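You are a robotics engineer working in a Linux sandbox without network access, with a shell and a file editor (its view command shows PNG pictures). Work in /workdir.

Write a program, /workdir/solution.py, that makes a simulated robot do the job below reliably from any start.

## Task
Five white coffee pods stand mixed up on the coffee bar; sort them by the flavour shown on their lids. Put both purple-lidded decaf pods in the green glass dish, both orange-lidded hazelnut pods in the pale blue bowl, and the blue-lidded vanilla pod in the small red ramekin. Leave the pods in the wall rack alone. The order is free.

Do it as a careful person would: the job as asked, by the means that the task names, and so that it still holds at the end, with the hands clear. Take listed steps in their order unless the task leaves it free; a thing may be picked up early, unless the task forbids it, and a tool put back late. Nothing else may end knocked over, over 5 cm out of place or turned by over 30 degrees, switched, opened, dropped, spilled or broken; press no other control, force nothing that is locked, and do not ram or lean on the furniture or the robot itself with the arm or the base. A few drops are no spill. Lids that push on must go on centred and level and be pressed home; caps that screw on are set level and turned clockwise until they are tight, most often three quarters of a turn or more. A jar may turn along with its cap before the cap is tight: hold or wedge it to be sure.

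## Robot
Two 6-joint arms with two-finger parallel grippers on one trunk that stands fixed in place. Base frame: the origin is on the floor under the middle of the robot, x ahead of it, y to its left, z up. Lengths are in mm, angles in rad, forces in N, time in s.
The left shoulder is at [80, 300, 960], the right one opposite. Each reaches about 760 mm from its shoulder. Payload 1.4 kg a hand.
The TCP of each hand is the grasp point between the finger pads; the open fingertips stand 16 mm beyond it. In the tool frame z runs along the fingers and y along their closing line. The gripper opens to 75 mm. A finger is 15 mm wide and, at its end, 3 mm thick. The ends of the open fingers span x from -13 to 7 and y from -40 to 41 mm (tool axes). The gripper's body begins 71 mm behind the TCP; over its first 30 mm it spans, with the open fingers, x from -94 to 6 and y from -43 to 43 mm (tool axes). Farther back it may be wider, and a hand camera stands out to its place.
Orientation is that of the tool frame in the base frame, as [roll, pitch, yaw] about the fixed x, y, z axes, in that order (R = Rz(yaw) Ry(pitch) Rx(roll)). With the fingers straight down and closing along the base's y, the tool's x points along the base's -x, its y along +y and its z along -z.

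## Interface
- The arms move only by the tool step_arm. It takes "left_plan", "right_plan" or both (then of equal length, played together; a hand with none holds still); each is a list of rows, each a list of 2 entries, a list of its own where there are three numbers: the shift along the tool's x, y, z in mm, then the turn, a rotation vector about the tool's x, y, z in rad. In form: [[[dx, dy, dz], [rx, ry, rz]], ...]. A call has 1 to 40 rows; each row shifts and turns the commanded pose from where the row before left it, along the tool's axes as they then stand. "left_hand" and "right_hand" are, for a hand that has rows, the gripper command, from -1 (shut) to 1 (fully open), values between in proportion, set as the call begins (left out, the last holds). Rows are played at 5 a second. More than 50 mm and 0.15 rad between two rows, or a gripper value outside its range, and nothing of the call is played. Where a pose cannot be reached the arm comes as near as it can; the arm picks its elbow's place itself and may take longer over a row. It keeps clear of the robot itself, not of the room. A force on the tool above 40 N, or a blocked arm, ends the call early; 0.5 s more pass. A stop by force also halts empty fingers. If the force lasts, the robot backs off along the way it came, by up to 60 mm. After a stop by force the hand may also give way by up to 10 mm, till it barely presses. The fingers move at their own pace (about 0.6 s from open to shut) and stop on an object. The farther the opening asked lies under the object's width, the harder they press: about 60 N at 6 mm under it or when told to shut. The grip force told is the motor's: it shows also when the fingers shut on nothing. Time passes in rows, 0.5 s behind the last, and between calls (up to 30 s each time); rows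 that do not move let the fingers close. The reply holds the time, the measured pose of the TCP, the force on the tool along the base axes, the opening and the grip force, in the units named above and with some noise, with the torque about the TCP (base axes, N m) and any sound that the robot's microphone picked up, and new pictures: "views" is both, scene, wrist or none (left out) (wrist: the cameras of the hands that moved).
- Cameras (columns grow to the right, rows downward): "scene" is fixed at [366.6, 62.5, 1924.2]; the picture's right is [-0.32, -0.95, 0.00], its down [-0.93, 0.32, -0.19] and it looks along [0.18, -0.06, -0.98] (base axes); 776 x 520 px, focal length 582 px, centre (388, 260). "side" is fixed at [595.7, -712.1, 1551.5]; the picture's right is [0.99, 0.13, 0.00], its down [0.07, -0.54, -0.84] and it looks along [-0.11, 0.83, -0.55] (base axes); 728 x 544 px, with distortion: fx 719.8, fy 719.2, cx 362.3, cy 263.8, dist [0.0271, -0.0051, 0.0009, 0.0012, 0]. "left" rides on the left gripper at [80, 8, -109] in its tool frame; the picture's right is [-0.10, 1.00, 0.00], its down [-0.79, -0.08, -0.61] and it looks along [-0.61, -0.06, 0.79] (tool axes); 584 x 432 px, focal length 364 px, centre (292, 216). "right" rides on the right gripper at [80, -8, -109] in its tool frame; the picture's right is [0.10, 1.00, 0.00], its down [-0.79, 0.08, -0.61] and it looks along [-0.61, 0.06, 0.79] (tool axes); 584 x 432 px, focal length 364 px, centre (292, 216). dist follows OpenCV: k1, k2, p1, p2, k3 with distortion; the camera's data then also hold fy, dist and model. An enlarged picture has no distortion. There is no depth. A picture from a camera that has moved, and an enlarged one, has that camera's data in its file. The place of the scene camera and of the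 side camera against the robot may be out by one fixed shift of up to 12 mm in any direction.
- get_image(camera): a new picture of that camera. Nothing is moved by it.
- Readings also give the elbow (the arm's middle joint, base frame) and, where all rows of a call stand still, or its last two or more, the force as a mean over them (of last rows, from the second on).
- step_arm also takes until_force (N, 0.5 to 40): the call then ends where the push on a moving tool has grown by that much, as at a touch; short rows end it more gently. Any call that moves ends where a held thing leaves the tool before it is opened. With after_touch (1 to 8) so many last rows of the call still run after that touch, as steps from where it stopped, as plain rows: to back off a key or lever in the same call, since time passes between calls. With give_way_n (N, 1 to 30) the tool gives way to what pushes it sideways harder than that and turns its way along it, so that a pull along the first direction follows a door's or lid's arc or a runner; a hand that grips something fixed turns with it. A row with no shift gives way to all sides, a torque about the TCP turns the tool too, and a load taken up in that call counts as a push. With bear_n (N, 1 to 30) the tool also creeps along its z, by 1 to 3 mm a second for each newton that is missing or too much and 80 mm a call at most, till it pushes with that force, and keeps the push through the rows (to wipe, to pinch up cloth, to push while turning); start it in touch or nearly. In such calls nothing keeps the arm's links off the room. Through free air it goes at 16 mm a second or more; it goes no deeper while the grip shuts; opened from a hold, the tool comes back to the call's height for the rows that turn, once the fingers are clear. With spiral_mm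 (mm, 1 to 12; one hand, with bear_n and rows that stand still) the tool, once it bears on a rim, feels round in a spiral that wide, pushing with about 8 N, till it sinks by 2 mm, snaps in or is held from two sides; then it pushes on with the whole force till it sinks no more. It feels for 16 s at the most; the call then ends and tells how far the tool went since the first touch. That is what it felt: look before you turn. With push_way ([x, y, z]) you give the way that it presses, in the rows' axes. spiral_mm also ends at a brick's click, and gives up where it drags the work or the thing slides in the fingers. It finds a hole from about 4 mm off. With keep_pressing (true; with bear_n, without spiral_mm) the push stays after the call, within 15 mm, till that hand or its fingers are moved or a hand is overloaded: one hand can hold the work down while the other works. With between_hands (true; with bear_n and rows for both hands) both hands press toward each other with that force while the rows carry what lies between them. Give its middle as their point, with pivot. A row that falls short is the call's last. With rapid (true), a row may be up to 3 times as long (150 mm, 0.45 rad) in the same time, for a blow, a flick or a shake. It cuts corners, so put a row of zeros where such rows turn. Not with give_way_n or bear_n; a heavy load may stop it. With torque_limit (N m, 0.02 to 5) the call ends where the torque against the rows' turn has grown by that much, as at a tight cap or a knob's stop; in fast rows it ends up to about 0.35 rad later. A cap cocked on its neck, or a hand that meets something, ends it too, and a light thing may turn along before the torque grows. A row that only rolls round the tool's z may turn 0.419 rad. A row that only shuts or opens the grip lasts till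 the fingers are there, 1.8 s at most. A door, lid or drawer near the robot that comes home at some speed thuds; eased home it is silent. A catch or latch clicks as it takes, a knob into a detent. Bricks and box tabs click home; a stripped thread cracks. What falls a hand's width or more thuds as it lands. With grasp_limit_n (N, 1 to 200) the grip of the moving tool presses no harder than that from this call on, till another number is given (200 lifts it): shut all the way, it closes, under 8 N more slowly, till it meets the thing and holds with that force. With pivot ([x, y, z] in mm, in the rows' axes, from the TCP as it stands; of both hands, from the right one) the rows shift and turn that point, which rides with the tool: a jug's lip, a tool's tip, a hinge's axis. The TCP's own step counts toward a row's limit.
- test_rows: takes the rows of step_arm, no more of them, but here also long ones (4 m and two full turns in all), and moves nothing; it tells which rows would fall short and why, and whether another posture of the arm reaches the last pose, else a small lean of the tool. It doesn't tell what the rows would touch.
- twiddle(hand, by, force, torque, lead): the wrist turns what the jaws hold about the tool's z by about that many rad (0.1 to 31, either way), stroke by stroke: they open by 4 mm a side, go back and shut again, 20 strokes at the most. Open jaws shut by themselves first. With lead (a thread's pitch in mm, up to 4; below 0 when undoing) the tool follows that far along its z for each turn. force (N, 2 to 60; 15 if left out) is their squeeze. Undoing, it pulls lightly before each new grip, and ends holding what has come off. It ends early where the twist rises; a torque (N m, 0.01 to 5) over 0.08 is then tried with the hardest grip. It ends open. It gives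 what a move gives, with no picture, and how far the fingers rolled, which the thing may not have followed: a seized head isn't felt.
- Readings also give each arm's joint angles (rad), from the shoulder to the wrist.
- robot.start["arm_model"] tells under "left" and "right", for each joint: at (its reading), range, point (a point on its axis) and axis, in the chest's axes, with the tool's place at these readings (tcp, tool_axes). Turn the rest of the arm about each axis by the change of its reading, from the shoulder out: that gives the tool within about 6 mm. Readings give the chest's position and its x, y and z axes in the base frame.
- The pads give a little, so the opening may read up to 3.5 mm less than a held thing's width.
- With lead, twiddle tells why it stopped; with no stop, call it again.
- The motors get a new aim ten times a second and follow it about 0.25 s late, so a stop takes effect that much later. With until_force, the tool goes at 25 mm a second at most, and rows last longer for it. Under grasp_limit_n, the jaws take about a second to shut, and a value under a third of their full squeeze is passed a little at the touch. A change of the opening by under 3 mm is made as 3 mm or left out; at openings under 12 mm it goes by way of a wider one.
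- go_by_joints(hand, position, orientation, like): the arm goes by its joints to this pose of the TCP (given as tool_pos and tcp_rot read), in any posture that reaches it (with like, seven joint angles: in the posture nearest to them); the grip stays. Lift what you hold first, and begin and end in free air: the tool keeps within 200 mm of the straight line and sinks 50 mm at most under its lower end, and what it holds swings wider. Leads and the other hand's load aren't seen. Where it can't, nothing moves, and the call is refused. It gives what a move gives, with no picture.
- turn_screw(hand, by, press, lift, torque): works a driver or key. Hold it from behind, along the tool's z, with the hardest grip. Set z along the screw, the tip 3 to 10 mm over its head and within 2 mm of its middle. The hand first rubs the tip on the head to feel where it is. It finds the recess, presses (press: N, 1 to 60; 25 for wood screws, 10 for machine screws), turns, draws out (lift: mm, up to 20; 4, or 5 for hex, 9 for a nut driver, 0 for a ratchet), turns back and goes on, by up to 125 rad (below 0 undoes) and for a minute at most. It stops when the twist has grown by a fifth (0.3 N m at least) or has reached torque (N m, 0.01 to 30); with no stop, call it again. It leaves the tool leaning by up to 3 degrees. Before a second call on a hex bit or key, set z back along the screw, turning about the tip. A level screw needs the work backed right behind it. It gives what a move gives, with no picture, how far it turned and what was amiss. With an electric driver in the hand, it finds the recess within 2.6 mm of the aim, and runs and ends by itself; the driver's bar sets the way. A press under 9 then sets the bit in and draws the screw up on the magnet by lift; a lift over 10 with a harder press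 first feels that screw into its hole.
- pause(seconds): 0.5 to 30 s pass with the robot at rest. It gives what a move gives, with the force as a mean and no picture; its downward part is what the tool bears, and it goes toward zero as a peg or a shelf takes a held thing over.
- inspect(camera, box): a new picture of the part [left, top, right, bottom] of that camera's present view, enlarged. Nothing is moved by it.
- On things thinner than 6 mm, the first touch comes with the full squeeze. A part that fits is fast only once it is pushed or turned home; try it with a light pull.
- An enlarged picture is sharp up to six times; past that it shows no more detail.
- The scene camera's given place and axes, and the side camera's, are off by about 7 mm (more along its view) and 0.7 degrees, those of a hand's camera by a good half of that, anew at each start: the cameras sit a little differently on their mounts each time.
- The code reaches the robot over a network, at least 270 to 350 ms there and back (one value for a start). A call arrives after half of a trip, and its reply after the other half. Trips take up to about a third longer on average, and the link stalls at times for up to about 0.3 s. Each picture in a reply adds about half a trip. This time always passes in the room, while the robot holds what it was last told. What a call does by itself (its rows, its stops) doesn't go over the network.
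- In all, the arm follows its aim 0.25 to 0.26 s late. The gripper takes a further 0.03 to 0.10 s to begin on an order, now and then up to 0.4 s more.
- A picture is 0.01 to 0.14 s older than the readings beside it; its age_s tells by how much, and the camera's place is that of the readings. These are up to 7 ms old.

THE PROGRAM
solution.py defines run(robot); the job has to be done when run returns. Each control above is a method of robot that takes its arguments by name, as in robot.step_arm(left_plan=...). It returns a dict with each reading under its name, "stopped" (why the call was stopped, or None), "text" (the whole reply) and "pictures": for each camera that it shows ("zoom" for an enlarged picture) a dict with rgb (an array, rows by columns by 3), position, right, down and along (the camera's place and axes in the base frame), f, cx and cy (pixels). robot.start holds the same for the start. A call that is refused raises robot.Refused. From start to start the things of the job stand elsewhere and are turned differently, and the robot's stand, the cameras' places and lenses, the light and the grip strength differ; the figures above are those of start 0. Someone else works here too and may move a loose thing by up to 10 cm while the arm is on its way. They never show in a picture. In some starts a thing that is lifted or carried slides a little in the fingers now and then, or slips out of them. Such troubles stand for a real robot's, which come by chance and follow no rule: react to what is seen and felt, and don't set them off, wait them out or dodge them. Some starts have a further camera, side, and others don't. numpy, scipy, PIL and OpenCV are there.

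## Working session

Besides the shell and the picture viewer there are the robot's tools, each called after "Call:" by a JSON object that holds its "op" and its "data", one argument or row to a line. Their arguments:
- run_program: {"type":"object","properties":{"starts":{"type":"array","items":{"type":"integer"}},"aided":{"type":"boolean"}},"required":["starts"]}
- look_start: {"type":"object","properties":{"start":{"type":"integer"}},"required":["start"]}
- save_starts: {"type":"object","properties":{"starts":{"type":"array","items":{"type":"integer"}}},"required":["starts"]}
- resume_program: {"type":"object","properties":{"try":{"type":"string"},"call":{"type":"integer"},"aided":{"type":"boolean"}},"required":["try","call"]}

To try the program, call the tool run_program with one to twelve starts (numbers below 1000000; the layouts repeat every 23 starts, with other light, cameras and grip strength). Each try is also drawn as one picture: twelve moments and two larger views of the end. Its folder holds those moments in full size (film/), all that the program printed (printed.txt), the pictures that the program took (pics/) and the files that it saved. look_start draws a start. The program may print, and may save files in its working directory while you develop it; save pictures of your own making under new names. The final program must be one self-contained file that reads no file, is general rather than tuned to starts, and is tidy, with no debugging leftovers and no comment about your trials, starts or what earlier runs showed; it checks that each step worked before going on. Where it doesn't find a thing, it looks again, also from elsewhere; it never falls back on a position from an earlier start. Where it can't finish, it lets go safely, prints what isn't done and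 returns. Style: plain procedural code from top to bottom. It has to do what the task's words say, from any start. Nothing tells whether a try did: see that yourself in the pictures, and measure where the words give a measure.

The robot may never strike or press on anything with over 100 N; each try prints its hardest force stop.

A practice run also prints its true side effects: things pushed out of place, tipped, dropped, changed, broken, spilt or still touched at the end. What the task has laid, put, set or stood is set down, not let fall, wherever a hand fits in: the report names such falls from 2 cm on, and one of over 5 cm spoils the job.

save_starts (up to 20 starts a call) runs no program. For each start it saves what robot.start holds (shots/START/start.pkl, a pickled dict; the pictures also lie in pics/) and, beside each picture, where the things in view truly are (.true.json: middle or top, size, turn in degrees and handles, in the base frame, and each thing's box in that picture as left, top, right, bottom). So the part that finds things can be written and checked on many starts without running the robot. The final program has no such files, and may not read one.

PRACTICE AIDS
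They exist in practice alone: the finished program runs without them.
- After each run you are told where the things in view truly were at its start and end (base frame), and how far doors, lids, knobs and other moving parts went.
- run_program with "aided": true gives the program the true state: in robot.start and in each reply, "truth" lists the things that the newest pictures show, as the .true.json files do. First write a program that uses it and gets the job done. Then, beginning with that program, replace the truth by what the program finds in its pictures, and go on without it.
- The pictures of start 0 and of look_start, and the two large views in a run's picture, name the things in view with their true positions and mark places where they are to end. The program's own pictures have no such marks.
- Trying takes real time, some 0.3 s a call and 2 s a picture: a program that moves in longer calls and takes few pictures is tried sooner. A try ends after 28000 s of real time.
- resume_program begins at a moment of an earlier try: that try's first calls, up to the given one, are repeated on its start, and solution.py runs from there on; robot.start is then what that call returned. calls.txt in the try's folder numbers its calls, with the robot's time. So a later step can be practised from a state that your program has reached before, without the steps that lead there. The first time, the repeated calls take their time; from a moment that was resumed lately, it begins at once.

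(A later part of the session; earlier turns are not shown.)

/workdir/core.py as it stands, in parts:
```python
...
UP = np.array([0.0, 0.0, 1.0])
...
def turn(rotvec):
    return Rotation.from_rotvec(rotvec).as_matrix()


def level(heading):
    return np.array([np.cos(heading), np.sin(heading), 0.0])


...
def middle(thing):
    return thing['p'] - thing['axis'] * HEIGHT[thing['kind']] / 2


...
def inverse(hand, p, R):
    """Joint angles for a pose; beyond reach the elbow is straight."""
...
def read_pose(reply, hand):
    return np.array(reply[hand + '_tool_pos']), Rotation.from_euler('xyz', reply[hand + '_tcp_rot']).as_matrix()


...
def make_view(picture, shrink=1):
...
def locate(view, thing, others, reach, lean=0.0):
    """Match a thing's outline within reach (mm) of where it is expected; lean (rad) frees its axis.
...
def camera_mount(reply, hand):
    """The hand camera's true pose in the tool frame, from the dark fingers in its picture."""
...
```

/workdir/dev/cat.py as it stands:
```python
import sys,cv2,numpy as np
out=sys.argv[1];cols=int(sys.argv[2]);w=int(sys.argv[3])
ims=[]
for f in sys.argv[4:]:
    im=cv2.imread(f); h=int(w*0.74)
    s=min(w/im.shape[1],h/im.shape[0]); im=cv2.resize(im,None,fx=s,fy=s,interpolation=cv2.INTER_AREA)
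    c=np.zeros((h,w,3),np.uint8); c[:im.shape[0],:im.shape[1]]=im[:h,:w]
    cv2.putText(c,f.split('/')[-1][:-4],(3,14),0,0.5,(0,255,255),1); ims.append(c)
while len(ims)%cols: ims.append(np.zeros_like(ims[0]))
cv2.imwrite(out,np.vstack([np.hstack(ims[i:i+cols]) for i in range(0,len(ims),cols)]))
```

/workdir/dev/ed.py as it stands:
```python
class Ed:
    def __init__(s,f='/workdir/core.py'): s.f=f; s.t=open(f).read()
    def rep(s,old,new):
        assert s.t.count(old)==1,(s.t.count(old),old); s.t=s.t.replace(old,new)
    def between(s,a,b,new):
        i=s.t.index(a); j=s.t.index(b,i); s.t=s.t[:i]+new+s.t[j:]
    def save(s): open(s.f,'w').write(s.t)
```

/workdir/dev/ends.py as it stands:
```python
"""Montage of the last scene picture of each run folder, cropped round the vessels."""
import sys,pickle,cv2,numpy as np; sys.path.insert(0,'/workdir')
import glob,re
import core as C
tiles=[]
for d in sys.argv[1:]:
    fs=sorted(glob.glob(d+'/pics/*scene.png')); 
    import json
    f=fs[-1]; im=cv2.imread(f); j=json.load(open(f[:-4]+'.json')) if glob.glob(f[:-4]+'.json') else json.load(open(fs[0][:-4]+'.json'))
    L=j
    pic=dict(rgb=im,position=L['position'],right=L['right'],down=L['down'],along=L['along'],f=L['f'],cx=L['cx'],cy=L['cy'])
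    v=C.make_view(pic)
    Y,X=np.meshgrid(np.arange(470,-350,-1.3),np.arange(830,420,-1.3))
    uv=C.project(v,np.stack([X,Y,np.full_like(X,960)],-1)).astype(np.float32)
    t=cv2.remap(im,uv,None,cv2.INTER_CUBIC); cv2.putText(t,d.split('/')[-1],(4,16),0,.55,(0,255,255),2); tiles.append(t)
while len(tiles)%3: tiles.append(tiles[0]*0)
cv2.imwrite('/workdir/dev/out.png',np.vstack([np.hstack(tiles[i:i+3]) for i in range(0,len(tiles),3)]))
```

Call:
{"op": "run_program", "data": {
  "starts": [1,3,4,5,11,22],
  "aided": true
}}

```text
start 1: the program ran to its end; ended at 230 s after 93 calls; force stops 0; side effects: none; picture: runs/010_start1/film.png
truly, at the start (base frame, mm): coffee pod middle [614.0, 2.0, 947.0], turned -105.0 degrees; candy dish middle [660.0, -215.0, 958.0], turned -90.0 degrees; coffee pod middle [531.0, -244.0, 947.0], turned 158.0 degrees; coffee pod middle [545.0, 99.0, 947.0], turned -137.0 degrees; cereal bowl middle [723.0, 177.0, 950.0], turned 9.0 degrees; coffee pod middle [578.0, 296.0, 947.0], turned -164.0 degrees; coffee pod middle [524.0, -23.0, 947.0], turned 117.0 degrees; ramekin middle [714.0, -26.0, 948.0], turned -28.0 degrees; creamer cup middle [653.0, -369.0, 945.0], turned -90.0 degrees; creamer cup middle [659.0, -409.0, 945.0], turned -50.0 degrees; creamer cup middle [664.0, -447.0, 945.0], turned -10.0 degrees; sachet basket middle [690.0, -400.0, 1040.0], turned -82.0 degrees; sweetener pack middle [692.0, -400.0, 998.0], turned -82.0 degrees; sweetener pack middle [709.0, -400.0, 1002.0], turned -82.0 degrees; sweetener pack middle [725.0, -400.0, 1006.0], turned -82.0 degrees; tall mug middle [614.0, -570.0, 1024.0], turned -94.0 degrees
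truly, at the end (base frame, mm): coffee pod middle [639.0, -212.0, 955.0], turned -113.0 degrees; candy dish middle [660.0, -215.0, 958.0], turned -90.0 degrees; coffee pod middle [683.0, -216.0, 954.0], turned 158.0 degrees; coffee pod middle [716.0, 196.0, 961.0], turned -133.0 degrees; cereal bowl middle [728.0, 176.0, 950.0], turned 9.0 degrees; coffee pod middle [754.0, 172.0, 960.0], turned -179.0 degrees; coffee pod middle [727.0, -25.0, 952.0], turned 112.0 degrees; ramekin middle [714.0, -26.0, 948.0], turned -28.0 degrees; brew key middle [554.0, -553.0, 1159.0], slid to -0.0 (shut 0.0, open 2.0); tall mug middle [614.0, -570.0, 1024.0], turned -94.0 degrees; cup size dial middle [561.0, -683.0, 955.0], turned to 0.0 degrees (shut 0.0, open 120.0); creamer cup middle [653.0, -369.0, 945.0], turned -90.0 degrees; creamer cup middle [659.0, -409.0, 945.0], turned -50.0 degrees; brewer lid middle [618.0, -590.0, 1228.0], turned to -0.0 degrees (shut 0.0, open 88.0); creamer cup middle [664.0, -447.0, 945.0], turned -10.0 degrees
truly, parts that move: brew key slides from 0 (shut) to 2 (open) mm: -0 at the start, -0 to -0 on the way, -0 at the end; cup size dial turns from 0 (shut) to 120 (open) degrees: 0 at the start, 0 to 0 on the way, 0 at the end; brewer lid turns from 0 (shut) to 88 (open) degrees: -0 at the start, -0 to -0 on the way, -0 at the end
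All five pods are sorted.

start 3: the program ran to its end; ended at 238 s after 90 calls; force stops 0; side effects: none; picture: runs/010_start3/film.png
truly, at the start (base frame, mm): coffee pod middle [620.0, -180.0, 947.0], turned -90.0 degrees; candy dish middle [587.0, -294.0, 958.0], turned -2.0 degrees; coffee pod middle [519.0, -122.0, 947.0], turned 96.0 degrees; coffee pod middle [557.0, 64.0, 947.0], turned -19.0 degrees; cereal bowl middle [725.0, 33.0, 950.0], turned 1.0 degrees; coffee pod middle [559.0, 240.0, 947.0], turned 172.0 degrees; coffee pod middle [620.0, -95.0, 947.0], turned 93.0 degrees; ramekin middle [726.0, -232.0, 948.0], turned -175.0 degrees; creamer cup middle [653.0, -469.0, 945.0], turned -90.0 degrees; creamer cup middle [659.0, -509.0, 945.0], turned -50.0 degrees; sachet basket middle [690.0, -500.0, 1040.0], turned -82.0 degrees; creamer cup middle [664.0, -547.0, 945.0], turned -10.0 degrees; sweetener pack middle [692.0, -500.0, 998.0], turned -82.0 degrees; sweetener pack middle [709.0, -500.0, 1002.0], turned -82.0 degrees; sweetener pack middle [725.0, -500.0, 1006.0], turned -82.0 degrees; left coffee cupboard door middle [519.0, -290.0, 492.0], turned to 0.0 degrees (shut 0.0, open 105.0)
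truly, at the end (base frame, mm): coffee pod middle [564.0, -291.0, 955.0], turned -53.0 degrees; candy dish middle [587.0, -294.0, 958.0], turned -2.0 degrees; coffee pod middle [610.0, -293.0, 954.0], turned 77.0 degrees; coffee pod middle [704.0, 38.0, 961.0], turned -22.0 degrees; cereal bowl middle [725.0, 33.0, 950.0], turned 1.0 degrees; coffee pod middle [747.0, 30.0, 960.0], turned 159.0 degrees; coffee pod middle [718.0, -229.0, 952.0], turned 79.0 degrees; ramekin middle [726.0, -232.0, 948.0], turned -175.0 degrees; brew key middle [554.0, -653.0, 1159.0], slid to -0.0 (shut 0.0, open 2.0); creamer cup middle [653.0, -469.0, 945.0], turned -90.0 degrees; creamer cup middle [659.0, -509.0, 945.0], turned -50.0 degrees
truly, parts that move: left coffee cupboard door turns from 0 (shut) to 105 (open) degrees: 0 at the start, 0 to 0 on the way, 0 at the end; brew key slides from 0 (shut) to 2 (open) mm: -0 at the start, -0 to -0 on the way, -0 at the end
All five pods are sorted.

start 4: the program ran to its end; ended at 411 s after 171 calls; force stops 0; side effects: none; picture: runs/010_start4/film.png
truly, at the start (base frame, mm): coffee pod middle [516.0, -60.0, 947.0], turned -115.0 degrees; candy dish middle [607.0, -193.0, 958.0], turned -178.0 degrees; coffee pod middle [470.0, -150.0, 947.0], turned 99.0 degrees; coffee pod middle [527.0, 160.0, 947.0], turned -39.0 degrees; cereal bowl middle [674.0, 146.0, 950.0], turned -1.0 degrees; coffee pod middle [634.0, 295.0, 947.0], turned -1.0 degrees; coffee pod middle [508.0, 53.0, 947.0], turned 43.0 degrees; ramekin middle [669.0, -57.0, 948.0], turned 171.0 degrees; creamer cup middle [603.0, -369.0, 945.0], turned -90.0 degrees; creamer cup middle [609.0, -409.0, 945.0], turned -50.0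 degrees; creamer cup middle [614.0, -447.0, 945.0], turned -10.0 degrees; sachet basket middle [640.0, -400.0, 1040.0], turned -82.0 degrees; sweetener pack middle [642.0, -400.0, 998.0], turned -82.0 degrees; sweetener pack middle [659.0, -400.0, 1002.0], turned -82.0 degrees; sweetener pack middle [675.0, -400.0, 1006.0], turned -82.0 degrees; tall mug middle [564.0, -570.0, 1024.0], turned -94.0 degrees
truly, at the end (base frame, mm): coffee pod middle [586.0, -194.0, 955.0], turned -127.0 degrees; candy dish middle [607.0, -193.0, 958.0], turned -178.0 degrees; coffee pod middle [629.0, -187.0, 954.0], turned 89.0 degrees; coffee pod middle [659.0, 150.0, 961.0], turned -47.0 degrees; cereal bowl middle [676.0, 146.0, 950.0], turned -2.0 degrees; coffee pod middle [701.0, 137.0, 960.0], turned -12.0 degrees; coffee pod middle [666.0, -55.0, 952.0], turned 27.0 degrees; ramekin middle [669.0, -57.0, 948.0], turned 170.0 degrees; brew key middle [504.0, -553.0, 1159.0], slid to -0.0 (shut 0.0, open 2.0); tall mug middle [564.0, -570.0, 1024.0], turned -94.0 degrees; creamer cup middle [603.0, -369.0, 945.0], turned -90.0 degrees; creamer cup middle [609.0, -409.0, 945.0], turned -50.0 degrees; brewer lid middle [568.0, -590.0, 1228.0], turned to -0.0 degrees (shut 0.0, open 88.0); creamer cup middle [614.0, -447.0, 945.0], turned -10.0 degrees; cup size dial middle [511.0, -683.0, 955.0], turned to 0.0 degrees (shut 0.0, open 120.0); sweetener pack middle [642.0, -400.0, 998.0], turned -82.0 degrees
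truly, parts that move: brew key slides from 0 (shut) to 2 (open) mm: -0 at the start, -0 to -0 on the way, -0 at the end; brewer lid turns from 0 (shut) to 88 (open) degrees: -0 at the start, -0 to -0 on the way, -0 at the end; cup size dial turns from 0 (shut) to 120 (open) degrees: 0 at the start, 0 to 0 on the way, 0 at the end
pick failed at call 28
lower failed at call 93
lower failed at call 102
lower failed at call 111
lower failed at call 120
place failed at call 122
lower failed at call 143
lower failed at call 151
lower failed at call 159
All five pods are sorted.

start 5: the program ran to its end; ended at 227 s after 92 calls; force stops 0; side effects: none; picture: runs/010_start5/film.png
truly, at the start (base frame, mm): coffee pod middle [533.0, 8.0, 947.0], turned -108.0 degrees; candy dish middle [670.0, -65.0, 958.0], turned 166.0 degrees; coffee pod middle [521.0, -118.0, 947.0], turned -112.0 degrees; coffee pod middle [531.0, 209.0, 947.0], turned 111.0 degrees; cereal bowl middle [689.0, 319.0, 950.0], turned -7.0 degrees; coffee pod middle [527.0, 306.0, 947.0], turned 56.0 degrees; coffee pod middle [520.0, 92.0, 947.0], turned -51.0 degrees; ramekin middle [694.0, 111.0, 948.0], turned -168.0 degrees; creamer cup middle [653.0, -269.0, 945.0], turned -90.0 degrees; creamer cup middle [659.0, -309.0, 945.0], turned -50.0 degrees; creamer cup middle [664.0, -347.0, 945.0], turned -10.0 degrees; sachet basket middle [690.0, -300.0, 1040.0], turned -82.0 degrees; tall mug middle [614.0, -470.0, 1024.0], turned -94.0 degrees; sweetener pack middle [692.0, -300.0, 998.0], turned -82.0 degrees; sweetener pack middle [709.0, -300.0, 1002.0], turned -82.0 degrees; cup size dial middle [561.0, -583.0, 955.0], turned to 0.0 degrees (shut 0.0, open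 120.0)
truly, at the end (base frame, mm): coffee pod middle [650.0, -69.0, 955.0], turned -112.0 degrees; candy dish middle [670.0, -65.0, 958.0], turned 166.0 degrees; coffee pod middle [691.0, -55.0, 954.0], turned -109.0 degrees; coffee pod middle [666.0, 317.0, 960.0], turned 122.0 degrees; cereal bowl middle [689.0, 319.0, 950.0], turned -7.0 degrees; coffee pod middle [716.0, 321.0, 960.0], turned 47.0 degrees; coffee pod middle [707.0, 109.0, 952.0], turned -30.0 degrees; ramekin middle [694.0, 111.0, 948.0], turned -168.0 degrees; cup size dial middle [561.0, -583.0, 955.0], turned to 0.0 degrees (shut 0.0, open 120.0); tall mug middle [614.0, -470.0, 1024.0], turned -94.0 degrees; brewer lid middle [618.0, -490.0, 1228.0], turned to -0.0 degrees (shut 0.0, open 88.0); creamer cup middle [664.0, -347.0, 945.0], turned -10.0 degrees; creamer cup middle [659.0, -309.0, 945.0], turned -50.0 degrees
truly, parts that move: cup size dial turns from 0 (shut) to 120 (open) degrees: 0 at the start, 0 to 0 on the way, 0 at the end; brewer lid turns from 0 (shut) to 88 (open) degrees: -0 at the start, -0 to -0 on the way, -0 at the end
All five pods are sorted.

start 11: the program ran to its end; ended at 238 s after 90 calls; force stops 0; side effects: none; picture: runs/010_start11/film.png
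truly, at the start (base frame, mm): coffee pod middle [592.0, -87.0, 947.0], turned 27.0 degrees; candy dish middle [660.0, -215.0, 958.0], turned -90.0 degrees; coffee pod middle [521.0, -228.0, 947.0], turned -79.0 degrees; coffee pod middle [573.0, 58.0, 947.0], turned 88.0 degrees; cereal bowl middle [735.0, 190.0, 950.0], turned -173.0 degrees; coffee pod middle [560.0, 277.0, 947.0], turned -163.0 degrees; coffee pod middle [512.0, -44.0, 947.0], turned -1.0 degrees; ramekin middle [720.0, -4.0, 948.0], turned 37.0 degrees; creamer cup middle [653.0, -369.0, 945.0], turned -90.0 degrees; creamer cup middle [659.0, -409.0, 945.0], turned -50.0 degrees; creamer cup middle [664.0, -447.0, 945.0], turned -10.0 degrees; sachet basket middle [690.0, -400.0, 1040.0], turned -82.0 degrees; sweetener pack middle [692.0, -400.0, 998.0], turned -82.0 degrees; sweetener pack middle [709.0, -400.0, 1002.0], turned -82.0 degrees; sweetener pack middle [725.0, -400.0, 1006.0], turned -82.0 degrees; tall mug middle [614.0, -570.0, 1024.0], turned -94.0 degrees
truly, at the end (base frame, mm): coffee pod middle [640.0, -217.0, 955.0], turned 23.0 degrees; candy dish middle [660.0, -215.0, 958.0], turned -90.0 degrees; coffee pod middle [683.0, -209.0, 954.0], turned -83.0 degrees; coffee pod middle [710.0, 191.0, 960.0], turned 103.0 degrees; cereal bowl middle [735.0, 190.0, 950.0], turned -173.0 degrees; coffee pod middle [759.0, 185.0, 960.0], turned -166.0 degrees; coffee pod middle [731.0, 7.0, 952.0], turned -6.0 degrees; ramekin middle [720.0, -4.0, 948.0], turned 37.0 degrees; brew key middle [554.0, -553.0, 1159.0], slid to -0.0 (shut 0.0, open 2.0); tall mug middle [614.0, -570.0, 1024.0], turned -94.0 degrees; creamer cup middle [653.0, -369.0, 945.0], turned -90.0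 degrees; cup size dial middle [561.0, -683.0, 955.0], turned to 0.0 degrees (shut 0.0, open 120.0); creamer cup middle [659.0, -409.0, 945.0], turned -50.0 degrees; brewer lid middle [618.0, -590.0, 1228.0], turned to -0.0 degrees (shut 0.0, open 88.0); creamer cup middle [664.0, -447.0, 945.0], turned -10.0 degrees
truly, parts that move: brew key slides from 0 (shut) to 2 (open) mm: -0 at the start, -0 to -0 on the way, -0 at the end; cup size dial turns from 0 (shut) to 120 (open) degrees: 0 at the start, 0 to 0 on the way, 0 at the end; brewer lid turns from 0 (shut) to 88 (open) degrees: -0 at the start, -0 to -0 on the way, -0 at the end
All five pods are sorted.

start 22: the program ran to its end; ended at 228 s after 88 calls; force stops 0; side effects: none; picture: runs/010_start22/film.png
truly, at the start (base frame, mm): coffee pod middle [635.0, -35.0, 947.0], turned 119.0 degrees; candy dish middle [660.0, -165.0, 958.0], turned -90.0 degrees; coffee pod middle [545.0, -25.0, 947.0], turned 67.0 degrees; coffee pod middle [522.0, 116.0, 947.0], turned 110.0 degrees; cereal bowl middle [697.0, 264.0, 950.0], turned 15.0 degrees; coffee pod middle [552.0, 202.0, 947.0], turned -78.0 degrees; coffee pod middle [629.0, 68.0, 947.0], turned 62.0 degrees; ramekin middle [730.0, 20.0, 948.0], turned -90.0 degrees; creamer cup middle [653.0, -319.0, 945.0], turned -90.0 degrees; creamer cup middle [659.0, -359.0, 945.0], turned -50.0 degrees; creamer cup middle [664.0, -397.0, 945.0], turned -10.0 degrees; sachet basket middle [690.0, -350.0, 1040.0], turned -82.0 degrees; sweetener pack middle [692.0, -350.0, 998.0], turned -82.0 degrees; sweetener pack middle [709.0, -350.0, 1002.0], turned -82.0 degrees; tall mug middle [614.0, -520.0, 1024.0], turned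 -94.0 degrees; sweetener pack middle [725.0, -350.0, 1006.0], turned -82.0 degrees
truly, at the end (base frame, mm): coffee pod middle [642.0, -173.0, 955.0], turned 117.0 degrees; candy dish middle [660.0, -165.0, 958.0], turned -90.0 degrees; coffee pod middle [683.0, -157.0, 954.0], turned 44.0 degrees; coffee pod middle [721.0, 260.0, 960.0], turned 127.0 degrees; cereal bowl middle [697.0, 264.0, 950.0], turned 15.0 degrees; coffee pod middle [671.0, 264.0, 960.0], turned -71.0 degrees; coffee pod middle [734.0, 22.0, 952.0], turned 54.0 degrees; ramekin middle [730.0, 20.0, 948.0], turned -90.0 degrees; brew key middle [554.0, -503.0, 1159.0], slid to -0.0 (shut 0.0, open 2.0); tall mug middle [614.0, -520.0, 1024.0], turned -94.0 degrees; cup size dial middle [561.0, -633.0, 955.0], turned to 0.0 degrees (shut 0.0, open 120.0); brewer lid middle [618.0, -540.0, 1228.0], turned to -0.0 degrees (shut 0.0, open 88.0); creamer cup middle [659.0, -359.0, 945.0], turned -50.0 degrees; creamer cup middle [664.0, -397.0, 945.0], turned -10.0 degrees; creamer cup middle [653.0, -319.0, 945.0], turned -90.0 degrees
truly, parts that move: brew key slides from 0 (shut) to 2 (open) mm: -0 at the start, -0 to -0 on the way, -0 at the end; cup size dial turns from 0 (shut) to 120 (open) degrees: 0 at the start, 0 to 0 on the way, 0 at the end; brewer lid turns from 0 (shut) to 88 (open) degrees: -0 at the start, -0 to -0 on the way, -0 at the end
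All five pods are sorted.
```

```bash
cd /workdir; python3 dev/rep.py runs/010_*; python3 dev/ends.py runs/010_*
```

```text
runs/010_start1 ob ob 
   r purp3(7 42) c0.6/g1 rel tilt 44.5 lag -1.4 
   l oran6(-0 54) c8.1/g1 rel tilt 66.1 lag -1.1 
   l oran5(-22 48) c4.0/g1 rel tilt 56.9 lag 5. 
   r blue7(30 54) c6.1/g5 rel tilt 66.4 lag 5.8 
   r purp4(28 48) c9.4/g5 rel tilt 47.6 lag -6.7 
   end
runs/010_start11 ob ob 
   r purp3(8 42) c0.6/g1 rel tilt 44.3 lag -0.9 
   l oran6(-2 54) c2.1/g1 rel tilt 65.5 lag -2.3 
   l oran5(-25 48) c3.3/g1 rel tilt 53.6 lag -5.1 
   r purp4(21 36) c4.6/g1 rel tilt 36.9 lag -4.3 
   r blue7(29 54) c33.5/g15 rel tilt 69.2 lag 5. 
   end
runs/010_start22 ob ob 
   r purp3(29 42) c0.7/g1 rel tilt 44.4 lag 0.7 
   l oran5(-21 54) c0.7/g1 rel tilt 56.8 lag -0.8 
   l oran6(-11 36) c4.1/g1 rel tilt 44.9 lag -1.4 
   r purp4(12 48) c10.1/g5 rel tilt 47.6 lag -5.8 
   l blue7(-21 60) c69.3/g25 rel tilt 74.8 lag 3.7 
   end
runs/010_start3 ob ob 
   r purp3(21 42) c0.6/g1 rel tilt 42. lag -2.1 
   r blue7(19 48) c12.7/g5 rel tilt 53.3 lag -2.8 
   r purp4(-36 48) c10.9/g5 rel tilt 48.3 lag 3.8 
   l oran6(-7 54) c24.9/g10 rel tilt 71.3 lag -2.2 
   l oran5(-25 48) c6.2/g1 rel tilt 59.1 lag 4.4 
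   end
runs/010_start4 ob ob 
   r purp3(20 42) c0.6/g1 rel tilt 42.1 lag -1.5 
   l oran5(-16 54) MISFIT#28 LOOK#28 pick!#28 
   l oran6(-0 54) c1.4/g1 rel tilt 61.6 lag 5.2 
   r purp4(27 30) c4.6/g1 rel tilt 29.9 lag -1.2 
   r blue7(38 48) c4.2/g1 rel tilt 51.8 lag -2. 
   l oran5(-16 42) c2.5/g1 lower!#93 S7#95 c2.5/g1 lower!#102 S7#104 c2.5/g1 lower!#111 S7#113 c2.5/g1 lower!#120 S7#122 place!#122 set_down None#127 
   l oran5(-16 42) c2.6/g1 lower!#143 S7#145 c2.5/g1 lower!#151 S7#153 c3.2/g1 lower!#159 S7#161 c3.1/g1 rel tilt 49.2 lag 1.7 
   end
runs/010_start5 ob ob 
   l oran6(0 54) c0.8/g1 rel tilt 59.1 lag 8.3 
   r purp4(21 54) c0.8/g1 rel tilt 58.4 lag 0.8 
   l oran5(-11 42) c3.3/g1 rel tilt 45.5 lag -1.6 
   l blue7(-24 48) c6.4/g5 rel tilt 59.4 lag 6.9 
   r purp3(32 48) c7.0/g1 rel tilt 47.8 lag -6.9 
   end
```

View /workdir/dev/out.png

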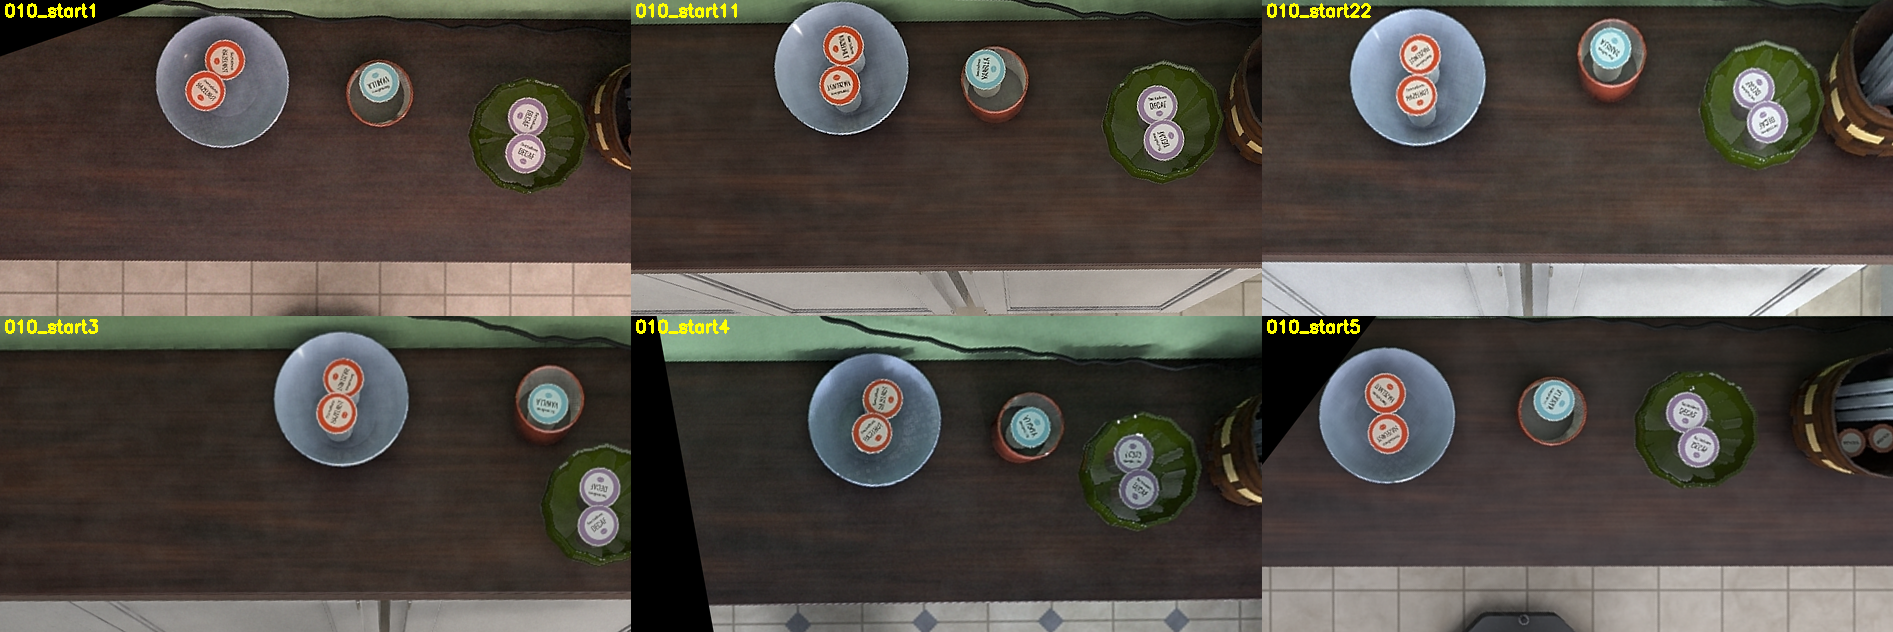

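```bash
cd /workdir && awk '/#2[6-8] /,/== pick/' runs/010_start4/log.txt | head -12 | cut -c1-330; echo ...; awk '/#86 /,/#104 /' runs/010_start4/log.txt | grep -v "^feel" | cut -c1-190; ls runs/010_start4/d08* runs/010_start4/d09* | xargs -n1 basename | tr '\n' ' '
```

```text
  #26 t70 l n14 [ 461.8  184.5 1024.6] [-15.7  54.6] lag [0.9 2.  6. ] w 75.0 gf 0.0 F [-0.2, 0.2, 1.4]   
look True tool moved [-0.7  1.   0.9] | S:bowl1 m1.00 s1.00 d1, S:blue7 m1.00 s1.00 d2, S:purp4 m0.95 s1.00 d4, S:dish2 m0.80 s1.00 d4, S:rame0 m0.94 s1.00 d4, S:oran5 m1.00 s1.00 d7, S:oran6 m1.00 s1.00 d7, bowl1 m0.91 s0.80 d3, blue7 m0.84 s1.00 d2, purp4 m0.77 s0.54 d2, dish2 m0.90 s0.40 d1, rame0 m0.93 s0.74 d2, oran5 m0.98 
   target oran5 [531.9 161.7 969.1] err[4.9 1.7 0.1]
  #27 t72 l n6 [494.8 173.3 988.5] [-15.9  53.4] lag [-3.7  1.8 -2.2] w 75.0 gf 0.0 F [-2.9, 1.7, -0.5]   
look True tool moved [-0.4  0.2 -0.1] | bowl1 m0.86 s0.68 d2, blue7 m0.97 s1.00 d1, purp4 m1.00 s0.31 d1, dish2 m0.65 s0.31 d1, rame0 m0.84 s0.68 d2, oran5 m0.93 s1.00 d1, oran6 m0.81 s0.83 d9
   target oran5 [532.2 161.9 969.2] err[5.2 1.9 0.2]
  #28 t75 l n8 [521.2 165.8 970.4] [-15.9  53.4] lag [-4.   1.9 -0.3] w 75.0 gf 0.1 F [-4.7, 1.4, -1.0]   
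   MISFIT left
look False tool moved [-0.1 -0.3 -1. ] | bowl1 m0.88 s0.65 d1, blue7 m0.81 s0.98 d0, dish2 m0.68 s0.16 d3, rame0 m0.94 s0.51 d4, oran5 m0.64 s1.00 d9, oran6 m0.90 s0.49 d2
   target oran5 [525.  164.8 969.3] err[-2.   4.8  0.3]
== pick False
...
  #86 t221 l n5 [ 547.6  173.2 1035.1] [-14.5  41.9] lag [-3.1 -0.6  1.3] w 49.9 gf 9.4 F [-4.4, 1.0, -1.2]   
look True tool moved [-1.3 -1.7 -0.2] | S:rame0 m0.89 s0.94 d1, S:bowl1 m1.00 s0.72 d2, S:dish2 m0.81 s1.00 d4, rame0 m0.90 s0.70 d3, bowl1 m0.84 s0.59 d3, dish2 m0.68 s0.17 d4
   target bowl1 [679.4 148.6 975. ] err[3.4 2.6 0. ]
   held [-1.6 -0.2  2.3] -> [-1.7 -0.1  2.6] lean 1 err[ 5.4  1.5 -0.9]
  #87 t225 l n10 [ 649.8  145.9 1043.5] [-14.6  54.4] lag [-2.2 -1.8  1.5] w 49.9 gf 9.8 F [-7.8, 1.8, -2.8]   
look True tool moved [ 3.5 -1.3 -6.1] | S:rame0 m0.89 s0.94 d1, S:bowl1 m1.00 s0.49 d1, S:dish2 m0.80 s1.00 d4, rame0 m0.68 s0.32 d7, bowl1 m0.90 s0.33 d11
   target bowl1 [679.4 148.5 975.1] err[3.4 2.5 0.1]
   held [-1.7 -0.1  2.6] -> [-1.7  0.   2. ] lean 12 err[-0.6  4.6  1.1]
  #88 t228 l n8 [ 657.2  144.7 1026.7] [-14.5  53.3] lag [ 5.3 -2.9 28.6] w 49.9 gf 10.2 F [2.1, -0.2, 5.5]   
  #89 t230 l n4 [ 663.4  142.  1026.2] [-14.7  55.3] lag [11.9 -5.7 39.4] w 49.9 gf 9.9 F [2.8, -0.7, 7.2]   
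  #90 t231 l n3 [ 657.4  144.5 1021.8] [-14.8  55.8] lag [14.8 -7.6 37. ] w 49.9 gf 10.1 F [6.6, -2.8, 6.0]   
  #91 t232 l n2 [ 655.9  145.4 1021.5] [-14.8  55.7] lag [14.6 -9.  36.8] w 49.9 gf 9.9 F [4.4, -2.6, 6.9]   
  #92 t234 l n2 [ 655.8  145.9 1021.7] [-14.9  55.7] lag [ 14.5 -10.1  37. ] w 49.8 gf 10.5 F [3.4, -2.3, 4.6]   
  #93 t235 l n2 [ 655.7  146.1 1021.9] [-14.9  55.7] lag [ 14.4 -11.2  37.1] w 49.8 gf 9.1 F [2.6, -1.3, 5.6]   
== lower False
  #94 t239 l n15 [ 532.9  162.  1055.7] [-16.1  41.7] lag [ 3.6 -0.7 -4.7] w 49.8 gf 9.5 F [9.9, -2.0, 4.3]   
  #95 get_image
SURVEY 7
      rame0 [674.6 -53.8 969. ] lean 0  err[ 5.6  3.2 -1. ]
      dish2 [ 612.7 -189.9  990.9] lean 0  err[ 5.7  3.1 -0.1]
      bowl1 [679.3 148.6 975.1] lean 0  err[3.3 2.6 0.1]
      oran6 [704.2 139.7 984.2] lean 2 bowl err[4.1 2.4 2.2]
      blue7 [671.3 -51.6 973.5] lean 1 ramekin err[ 5.7  3.5 -0.5]
      purp3 [ 635.  -181.7  978.5] lean 2 dish err[6.4 4.8 2.5]
      purp4 [ 591.  -188.9  977.3] lean 5 dish err[6.5 4.1 0.4]
plan_place cost 2.5 (array([-21.4,   5.2,   0. ]), 'head -14 tilt 42 gap 1')
  #96 t242 l n5 [ 549.6  178.5 1039.5] [-13.8  42.7] lag [-1.4 -1.5  5.7] w 49.8 gf 10.1 F [-0.2, -0.5, 1.6]   
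look True tool moved [-1.6 -1.6  0.8] | S:rame0 m0.91 s0.94 d1, S:dish2 m0.84 s1.00 d4, S:bowl1 m1.00 s0.72 d1, rame0 m0.90 s0.69 d4, dish2 m0.56 s0.12 d4, bowl1 m0.90 s0.68 d4
   target bowl1 [679.4 148.6 975.1] err[3.4 2.6 0.1]
   held [-1.7  0.   2. ] -> [-2.1 -0.2  2.3] lean 2 err[ 5.8  0.8 -1.9]
  #97 t245 l n9 [ 650.2  153.4 1039.7] [-13.5  53.7] lag [-2.  -1.9 -1.8] w 49.8 gf 9.8 F [2.4, -1.7, 1.9]   
look True tool moved [ 3.7 -1.8 -5.1] | S:rame0 m0.91 s0.94 d1, S:dish2 m0.84 s1.00 d4, S:bowl1 m1.00 s0.43 d1, rame0 m0.71 s0.27 d7, bowl1 m0.89 s0.38 d10
   target bowl1 [679.3 148.5 975.1] err[3.3 2.5 0.1]
   held [-2.1 -0.2  2.3] -> [-2.1 -0.4  2.3] lean 13 err[0.6 3.5 0.4]
  #98 t248 l n8 [ 653.7  152.2 1025.1] [-13.5  51.7] lag [ 1.7 -3.  27.2] w 49.8 gf 9.6 F [-6.9, 1.8, 0.8]   
  #99 t250 l n4 [ 663.7  149.6 1024.9] [-13.6  54.7] lag [12.4 -5.9 38.1] w 49.8 gf 10.2 F [4.9, -0.9, 7.2]   
  #100 t251 l n3 [ 656.9  152.3 1020.3] [-13.7  54.9] lag [14.8 -7.8 35.5] w 49.8 gf 9.8 F [4.9, -1.2, 6.5]   
  #101 t252 l n2 [ 655.   153.6 1019.4] [-13.8  54.5] lag [13.7 -8.9 34.6] w 49.8 gf 9.2 F [3.9, -2.4, 6.6]   
  #102 t254 l n2 [ 654.9  154.2 1019.5] [-13.9  54.6] lag [13.6 -9.6 34.7] w 49.7 gf 9.3 F [4.2, -2.7, 5.8]   
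== lower False
  #103 t258 l n18 [ 531.6  291.8 1057.5] [-15.6  42. ] lag [ 2.4 -0.7 -3.2] w 49.4 gf 14.7 F [4.6, -0.3, 2.7]   
  #104 get_image
d080_left.jpg d085_held.jpg d086_held.jpg d086_left.jpg d086_scene.jpg d087_held.jpg d087_left.jpg d087_scene.jpg d095_survey.jpg d096_held.jpg d096_left.jpg d096_scene.jpg d097_held.jpg d097_left.jpg d097_scene.jpg 
```

```bash
cd /workdir && cat > dev/t_sag.py <<'EOF'
"""Collect (reading pose, pod in tool frame, true pod) samples."""
import sys,pickle,glob; sys.path.insert(0,'.')
import core as C, numpy as np
out=[]
for d in sys.argv[1:]:
    L=pickle.load(open(d+'/log.pkl','rb')); mount={h:C.camera_mount(L[0][2],h) for h in C.HANDS}; last={}
    for i,(n,k,r) in enumerate(L):
        if n!='step_arm': continue
        h='left' if 'left_plan' in k else 'right'
        if h not in r['pictures'] or not 40<r[h+'_gripper_width']<55: 
            if r[h+'_gripper_width']>55: last.pop(h,None)
            continue
        p,R=C.read_pose(r,h); v=C.make_view(r['pictures'][h]); v['p'],v['R']=mount[h]
        g=last.get(h) or dict(kind='pod',p=np.array([-2,0,2.]),axis=C.UP@R)
        s=max((C.locate(v,dict(g,axis=C.turn([0,a*C.DEG,0])@g['axis']),[],9,.2) for a in (0,-10,10)),key=lambda s:s['match'])
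        if s['match']<.8: continue
        last[h]=s; T=r['truth']; T=T if isinstance(T,list) else T['things']
        est=p+R@C.middle(s); t=min((np.array(t['centre']) for t in T if t['name']=='coffee pod'),key=lambda c:np.linalg.norm(c-est))
        if np.linalg.norm(t-est)<40: out.append(dict(run=d,h=h,i=i,p=p,R=R,m=C.middle(s),t=t,q=r[h+'_joint angles'],age=r['pictures'][h].get('age_s')))
pickle.dump(out,open('dev/sag.pkl','wb')); print(len(out))
EOF
python3 dev/t_sag.py runs/006_* runs/010_*; python3 - <<'EOF'
import sys,pickle; sys.path.insert(0,'.')
import core as C, numpy as np
np.set_printoptions(suppress=True,precision=1,linewidth=200)
S=pickle.load(open('dev/sag.pkl','rb'))
for run,h in (('runs/010_start4','left'),('runs/010_start1','right'),('runs/010_start22','left')):
    print(run,h)
    for s in [s for s in S if s['run']==run and s['h']==h][:11]:
        q=C.inverse(h,s['p'],s['R']); e=s['t']-(s['p']+s['R']@s['m']); a=C.level(q[0])
        print(' ',s['i'],'q',q/C.DEG,'robot',np.array(s['q'])/C.DEG,'true-read out %.1f side %.1f up %.1f'%(e@a,np.cross(a,e)[2],e[2]))
EOF
```

```text
134
runs/010_start4 left
  37 q [-1.  36.5 49.  46.2 -1.3  0.3] robot [ 1.  36.4  0.  62.8 32.4 91.3 -0.3] true-read out -4.7 side 1.2 up 14.1
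  38 q [-8.2 32.3 52.6 47.7 13.  11. ] robot [  8.2  32.3   0.   66.4  33.9  76.9 -11. ] true-read out -7.2 side 0.4 up 14.5
  39 q [-10.8  53.8  21.1  44.2  13.    7. ] robot [10.8 53.8  0.  34.9 30.4 77.1 -7. ] true-read out 1.8 side -1.8 up 9.1
  85 q [-16.4  24.4  59.7  59.   -0.6   0.7] robot [16.5 24.3  0.  73.5 45.2 90.6 -0.6] true-read out -3.4 side -3.9 up 12.8
  86 q [-14.7  28.5  50.5  63.6  -0.5   0.7] robot [14.7 28.4  0.  64.3 49.8 90.5 -0.7] true-read out -4.3 side -5.7 up 12.9
  87 q [-14.7  49.3  21.1  59.7  -0.6   0.8] robot [14.7 49.3  0.  34.9 45.9 90.5 -0.8] true-read out 3.2 side -6.1 up 8.4
  96 q [-14.1  27.7  50.7  63.3  -0.6   0.7] robot [14.1 27.8  0.  64.4 49.6 90.5 -0.8] true-read out -4.5 side -5.4 up 13.6
  97 q [-14.1  49.3  21.1  60.3  -0.8   0.4] robot [14.1 49.4  0.  34.7 46.7 90.8 -0.4] true-read out 3.1 side -6.1 up 8.1
  105 q [-13.1  27.9  51.5  63.3  -0.1   0.8] robot [13.1 27.9  0.  65.2 49.5 90.2 -0.7] true-read out -4.9 side -3.1 up 13.4
  106 q [-13.2  48.2  22.7  59.2  -0.6   0.7] robot [13.2 48.3  0.  36.4 45.6 90.6 -0.8] true-read out 1.3 side -3.3 up 9.4
  114 q [-13.4  28.4  49.9  64.   -0.6   0.7] robot [13.4 28.4  0.  63.8 50.2 90.6 -0.7] true-read out -3.7 side -5.6 up 13.1
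runs/010_start1 right
  17 q [ 6.5 15.6 70.4 51.6 -0.6  2.2] robot [ 6.5 15.7  0.  84.1 37.9 89.3  2.2] true-read out -3.1 side -1.5 up -2.2
  18 q [ 7.3 29.1 43.2 64.2 -0.7  2.2] robot [ 7.3 29.   0.  57.  50.4 89.2  2.2] true-read out -2.9 side -3.1 up -1.9
  19 q [ 7.5 45.7 22.6 57.3 -0.8  2.2] robot [ 7.5 45.6  0.  36.6 43.3 89.2  2.2] true-read out -3.2 side -3.7 up -4.4
  67 q [31.2 21.7 70.3 33.7  0.1  2.7] robot [31.2 21.7  0.  84.  20.  90.1  2.7] true-read out -2.1 side -4.1 up -6.3
  68 q [23.  50.3 21.6 51.5 -0.3  2.3] robot [23.  50.3  0.  35.5 37.6 89.7  2.3] true-read out -1.2 side -1.9 up -5.8
  69 q [23.  56.6 21.3 30.8 -0.2  2.5] robot [23.  56.6  0.  34.9 17.1 89.8  2.5] true-read out -0.3 side -0.6 up -7.6
  85 q [28.9 50.3 21.7 55.   0.5  2.8] robot [28.9 50.4  0.  35.2 41.4 90.4  2.8] true-read out -1.7 side -5.0 up -5.7
  86 q [ 8.6 10.  75.9 44.5  0.5  2.9] robot [ 8.6 10.1  0.  89.6 30.8 90.5  2.9] true-read out -2.7 side -0.8 up -3.6
  87 q [ 8.2 32.1 42.9 55.   0.3  2.9] robot [ 8.2 32.1  0.  56.7 41.2 90.3  2.9] true-read out -1.9 side -0.2 up -2.8
runs/010_start22 left
  34 q [-21.3  14.4  79.8  34.4   0.4  -2.7] robot [21.4 14.5  0.  93.4 20.7 89.7  2.8] true-read out -2.8 side -0.7 up 3.4
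  35 q [-3.5 26.4 58.6 42.3  0.5 -2.5] robot [ 3.5 26.4  0.  72.3 28.5 89.6  2.5] true-read out -4.6 side -0.5 up 5.6
  36 q [-3.3 52.5 22.  44.9  0.4 -2.4] robot [ 3.2 52.5  0.  35.8 31.2 89.6  2.4] true-read out -5.6 side -0.6 up 4.2
  48 q [-11.   29.8  46.5  69.1  -0.2  -2.5] robot [11.  29.8  0.  60.2 55.3 90.2  2.5] true-read out -2.0 side 0.2 up 4.4
  49 q [-3.1 30.4 43.6 71.2 -0.1 -2.3] robot [ 3.1 30.4  0.  57.3 57.5 90.1  2.3] true-read out -3.3 side -0.7 up 5.2
  50 q [-3.1 47.8 20.7 62.4  0.3 -2.4] robot [ 3.1 47.9  0.  34.3 48.8 89.8  2.4] true-read out -4.0 side -0.4 up 4.1
  80 q [-22.   38.2  50.7  33.5  -0.1  -2.8] robot [22.  38.2  0.  64.4 19.8 90.1  2.8] true-read out -4.8 side 0.4 up 3.8
  81 q [-22.1  49.4  28.   43.5   0.1  -2.6] robot [22.1 49.6  0.  41.5 29.9 89.9  2.6] true-read out -3.5 side 1.2 up 4.1
  82 q [-22.5  57.6  23.8  24.3  -0.2  -2.8] robot [22.5 57.6  0.  37.6 10.5 90.1  2.8] true-read out -5.0 side 1.7 up 3.5
```

```bash
cd /workdir && python3 dev/cat.py dev/out.png 3 584 runs/010_start4/d028_left.jpg runs/010_start4/d087_left.jpg $(ls runs/010_start22/d082_left.jpg); awk '/#82 /,/== lower/' runs/010_start22/log.txt | grep -v "^feel" | cut -c1-170;  awk '/c33|cost 33/,/== lower/' runs/010_start11/log.txt | grep -v "^feel" | cut -c1-170
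```

```text
  #82 t214 l n7 [ 718.5   28.2 1035.8] [-22.3  75.4] lag [-5.1  2.6  1.9] w 49.5 gf 14.6 F [-12.6, 6.3, -2.7]   
look True tool moved [ 0.5  0.7 -1.7] | S:bowl1 m1.00 s1.00 d4, S:dish2 m0.86 s0.96 d4, rame0 m0.88 s0.31 d3
   target rame0 [736.1  19.9 968.9] err[ 6.1 -0.1 -1.1]
   held [-3.1 -0.3  3.5] -> [-2.7 -0.5  2.4] lean 14 err[ 6.7 -0.5 -1.2]
  #83 t217 l n6 [ 722.8   26.4 1021.3] [-22.4  75.2] lag [-2.2  1.6  9.4] w 49.5 gf 14.5 F [-0.5, 0.9, 0.7]   
  #84 t218 l n3 [ 723.2   25.5 1005.9] [-22.5  74.8] lag [-1.8  0.8  6.1] w 49.5 gf 14.1 F [-8.4, 5.2, -0.5]   
  #85 t220 l n2 [ 724.9   25.4 1000.7] [-22.5  74.6] lag [-1.6  1.3  2.9] w 49.5 gf 14.5 F [-8.1, 3.1, -0.8]   
  #86 t221 l n4 [ 725.    25.1 1001.5] [-22.5  74.8] lag [-1.5  1.   3.7] w 60.5 gf 0.0 F [-3.6, 1.3, -1.3]   
== lower True
plan_place cost 33.5 (array([-3.7, -1.6, -0. ]), 'head 24 tilt 54 gap 15')
  #81 t217 r n12 [ 653.   -30.  1027.9] [24.2 56.3] lag [-2.2  3.3  3.7] w 48.6 gf 13.9 F [-8.9, -3.7, -2.8]   
look True tool moved [-1.5  1.1 -2.1] | S:bowl1 m1.00 s1.00 d1, S:dish2 m0.78 s0.72 d3, S:rame0 m1.00 s0.32 d2, bowl1 m0.77 s0.68 d4, rame0 m0.90 s0.48 d3
   target rame0 [723.1  -2.7 968.8] err[ 3.1  1.3 -1.2]
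   held [-4.5 -0.  -0. ] -> [-4.5 -0.1  0.3] lean 5 err[ 3.6  1.1 -1.4]
  #82 t220 r n7 [ 706.2   -6.5 1032. ] [24.3 71.7] lag [-5.4  1.5 -0.1] w 48.6 gf 13.8 F [0.6, 0.7, 0.1]   
look True tool moved [-0.1 -0.2 -1.4] | S:bowl1 m1.00 s1.00 d1, S:dish2 m0.74 s0.82 d3, bowl1 m0.94 s0.19 d4, rame0 m0.92 s0.30 d3
   target rame0 [723.2  -2.7 968.8] err[ 3.2  1.3 -1.2]
   held [-4.5 -0.1  0.3] -> [-5.5  0.   2.8] lean 16 err[ 4.5  0.7 -1.3]
  #83 t224 r n7 [ 707.9   -7.2 1009.1] [24.1 69.7] lag [-3.   1.   9.5] w 48.6 gf 13.6 F [-3.8, -1.6, 0.5]   
  #84 t225 r n4 [708.2  -7.4 985. ] [24.1 68.5] lag [-2.6  1.  -2.7] w 48.6 gf 13.3 F [3.7, 1.8, 1.3]   
  #85 t226 r n2 [709.4  -8.1 991. ] [24. 69.] lag [-3.5  0.9  1.3] w 48.6 gf 13.6 F [-8.4, -3.2, -2.4]   
  #86 t228 r n2 [710.9  -7.3 990.6] [23.9 69.3] lag [-3.2  1.8  3.7] w 48.6 gf 13.4 F [-7.7, -3.4, -1.6]   
  #87 t229 r n2 [711.3  -8.3 991. ] [23.8 69.3] lag [-2.7  1.6  5.5] w 48.6 gf 13.6 F [1.6, 1.8, 2.0]   
  #88 t231 r n4 [711.1  -8.5 990.5] [23.8 69.2] lag [-2.9  1.4  5. ] w 59.5 gf 0.1 F [-7.8, -2.3, -1.1]   
== lower True
```

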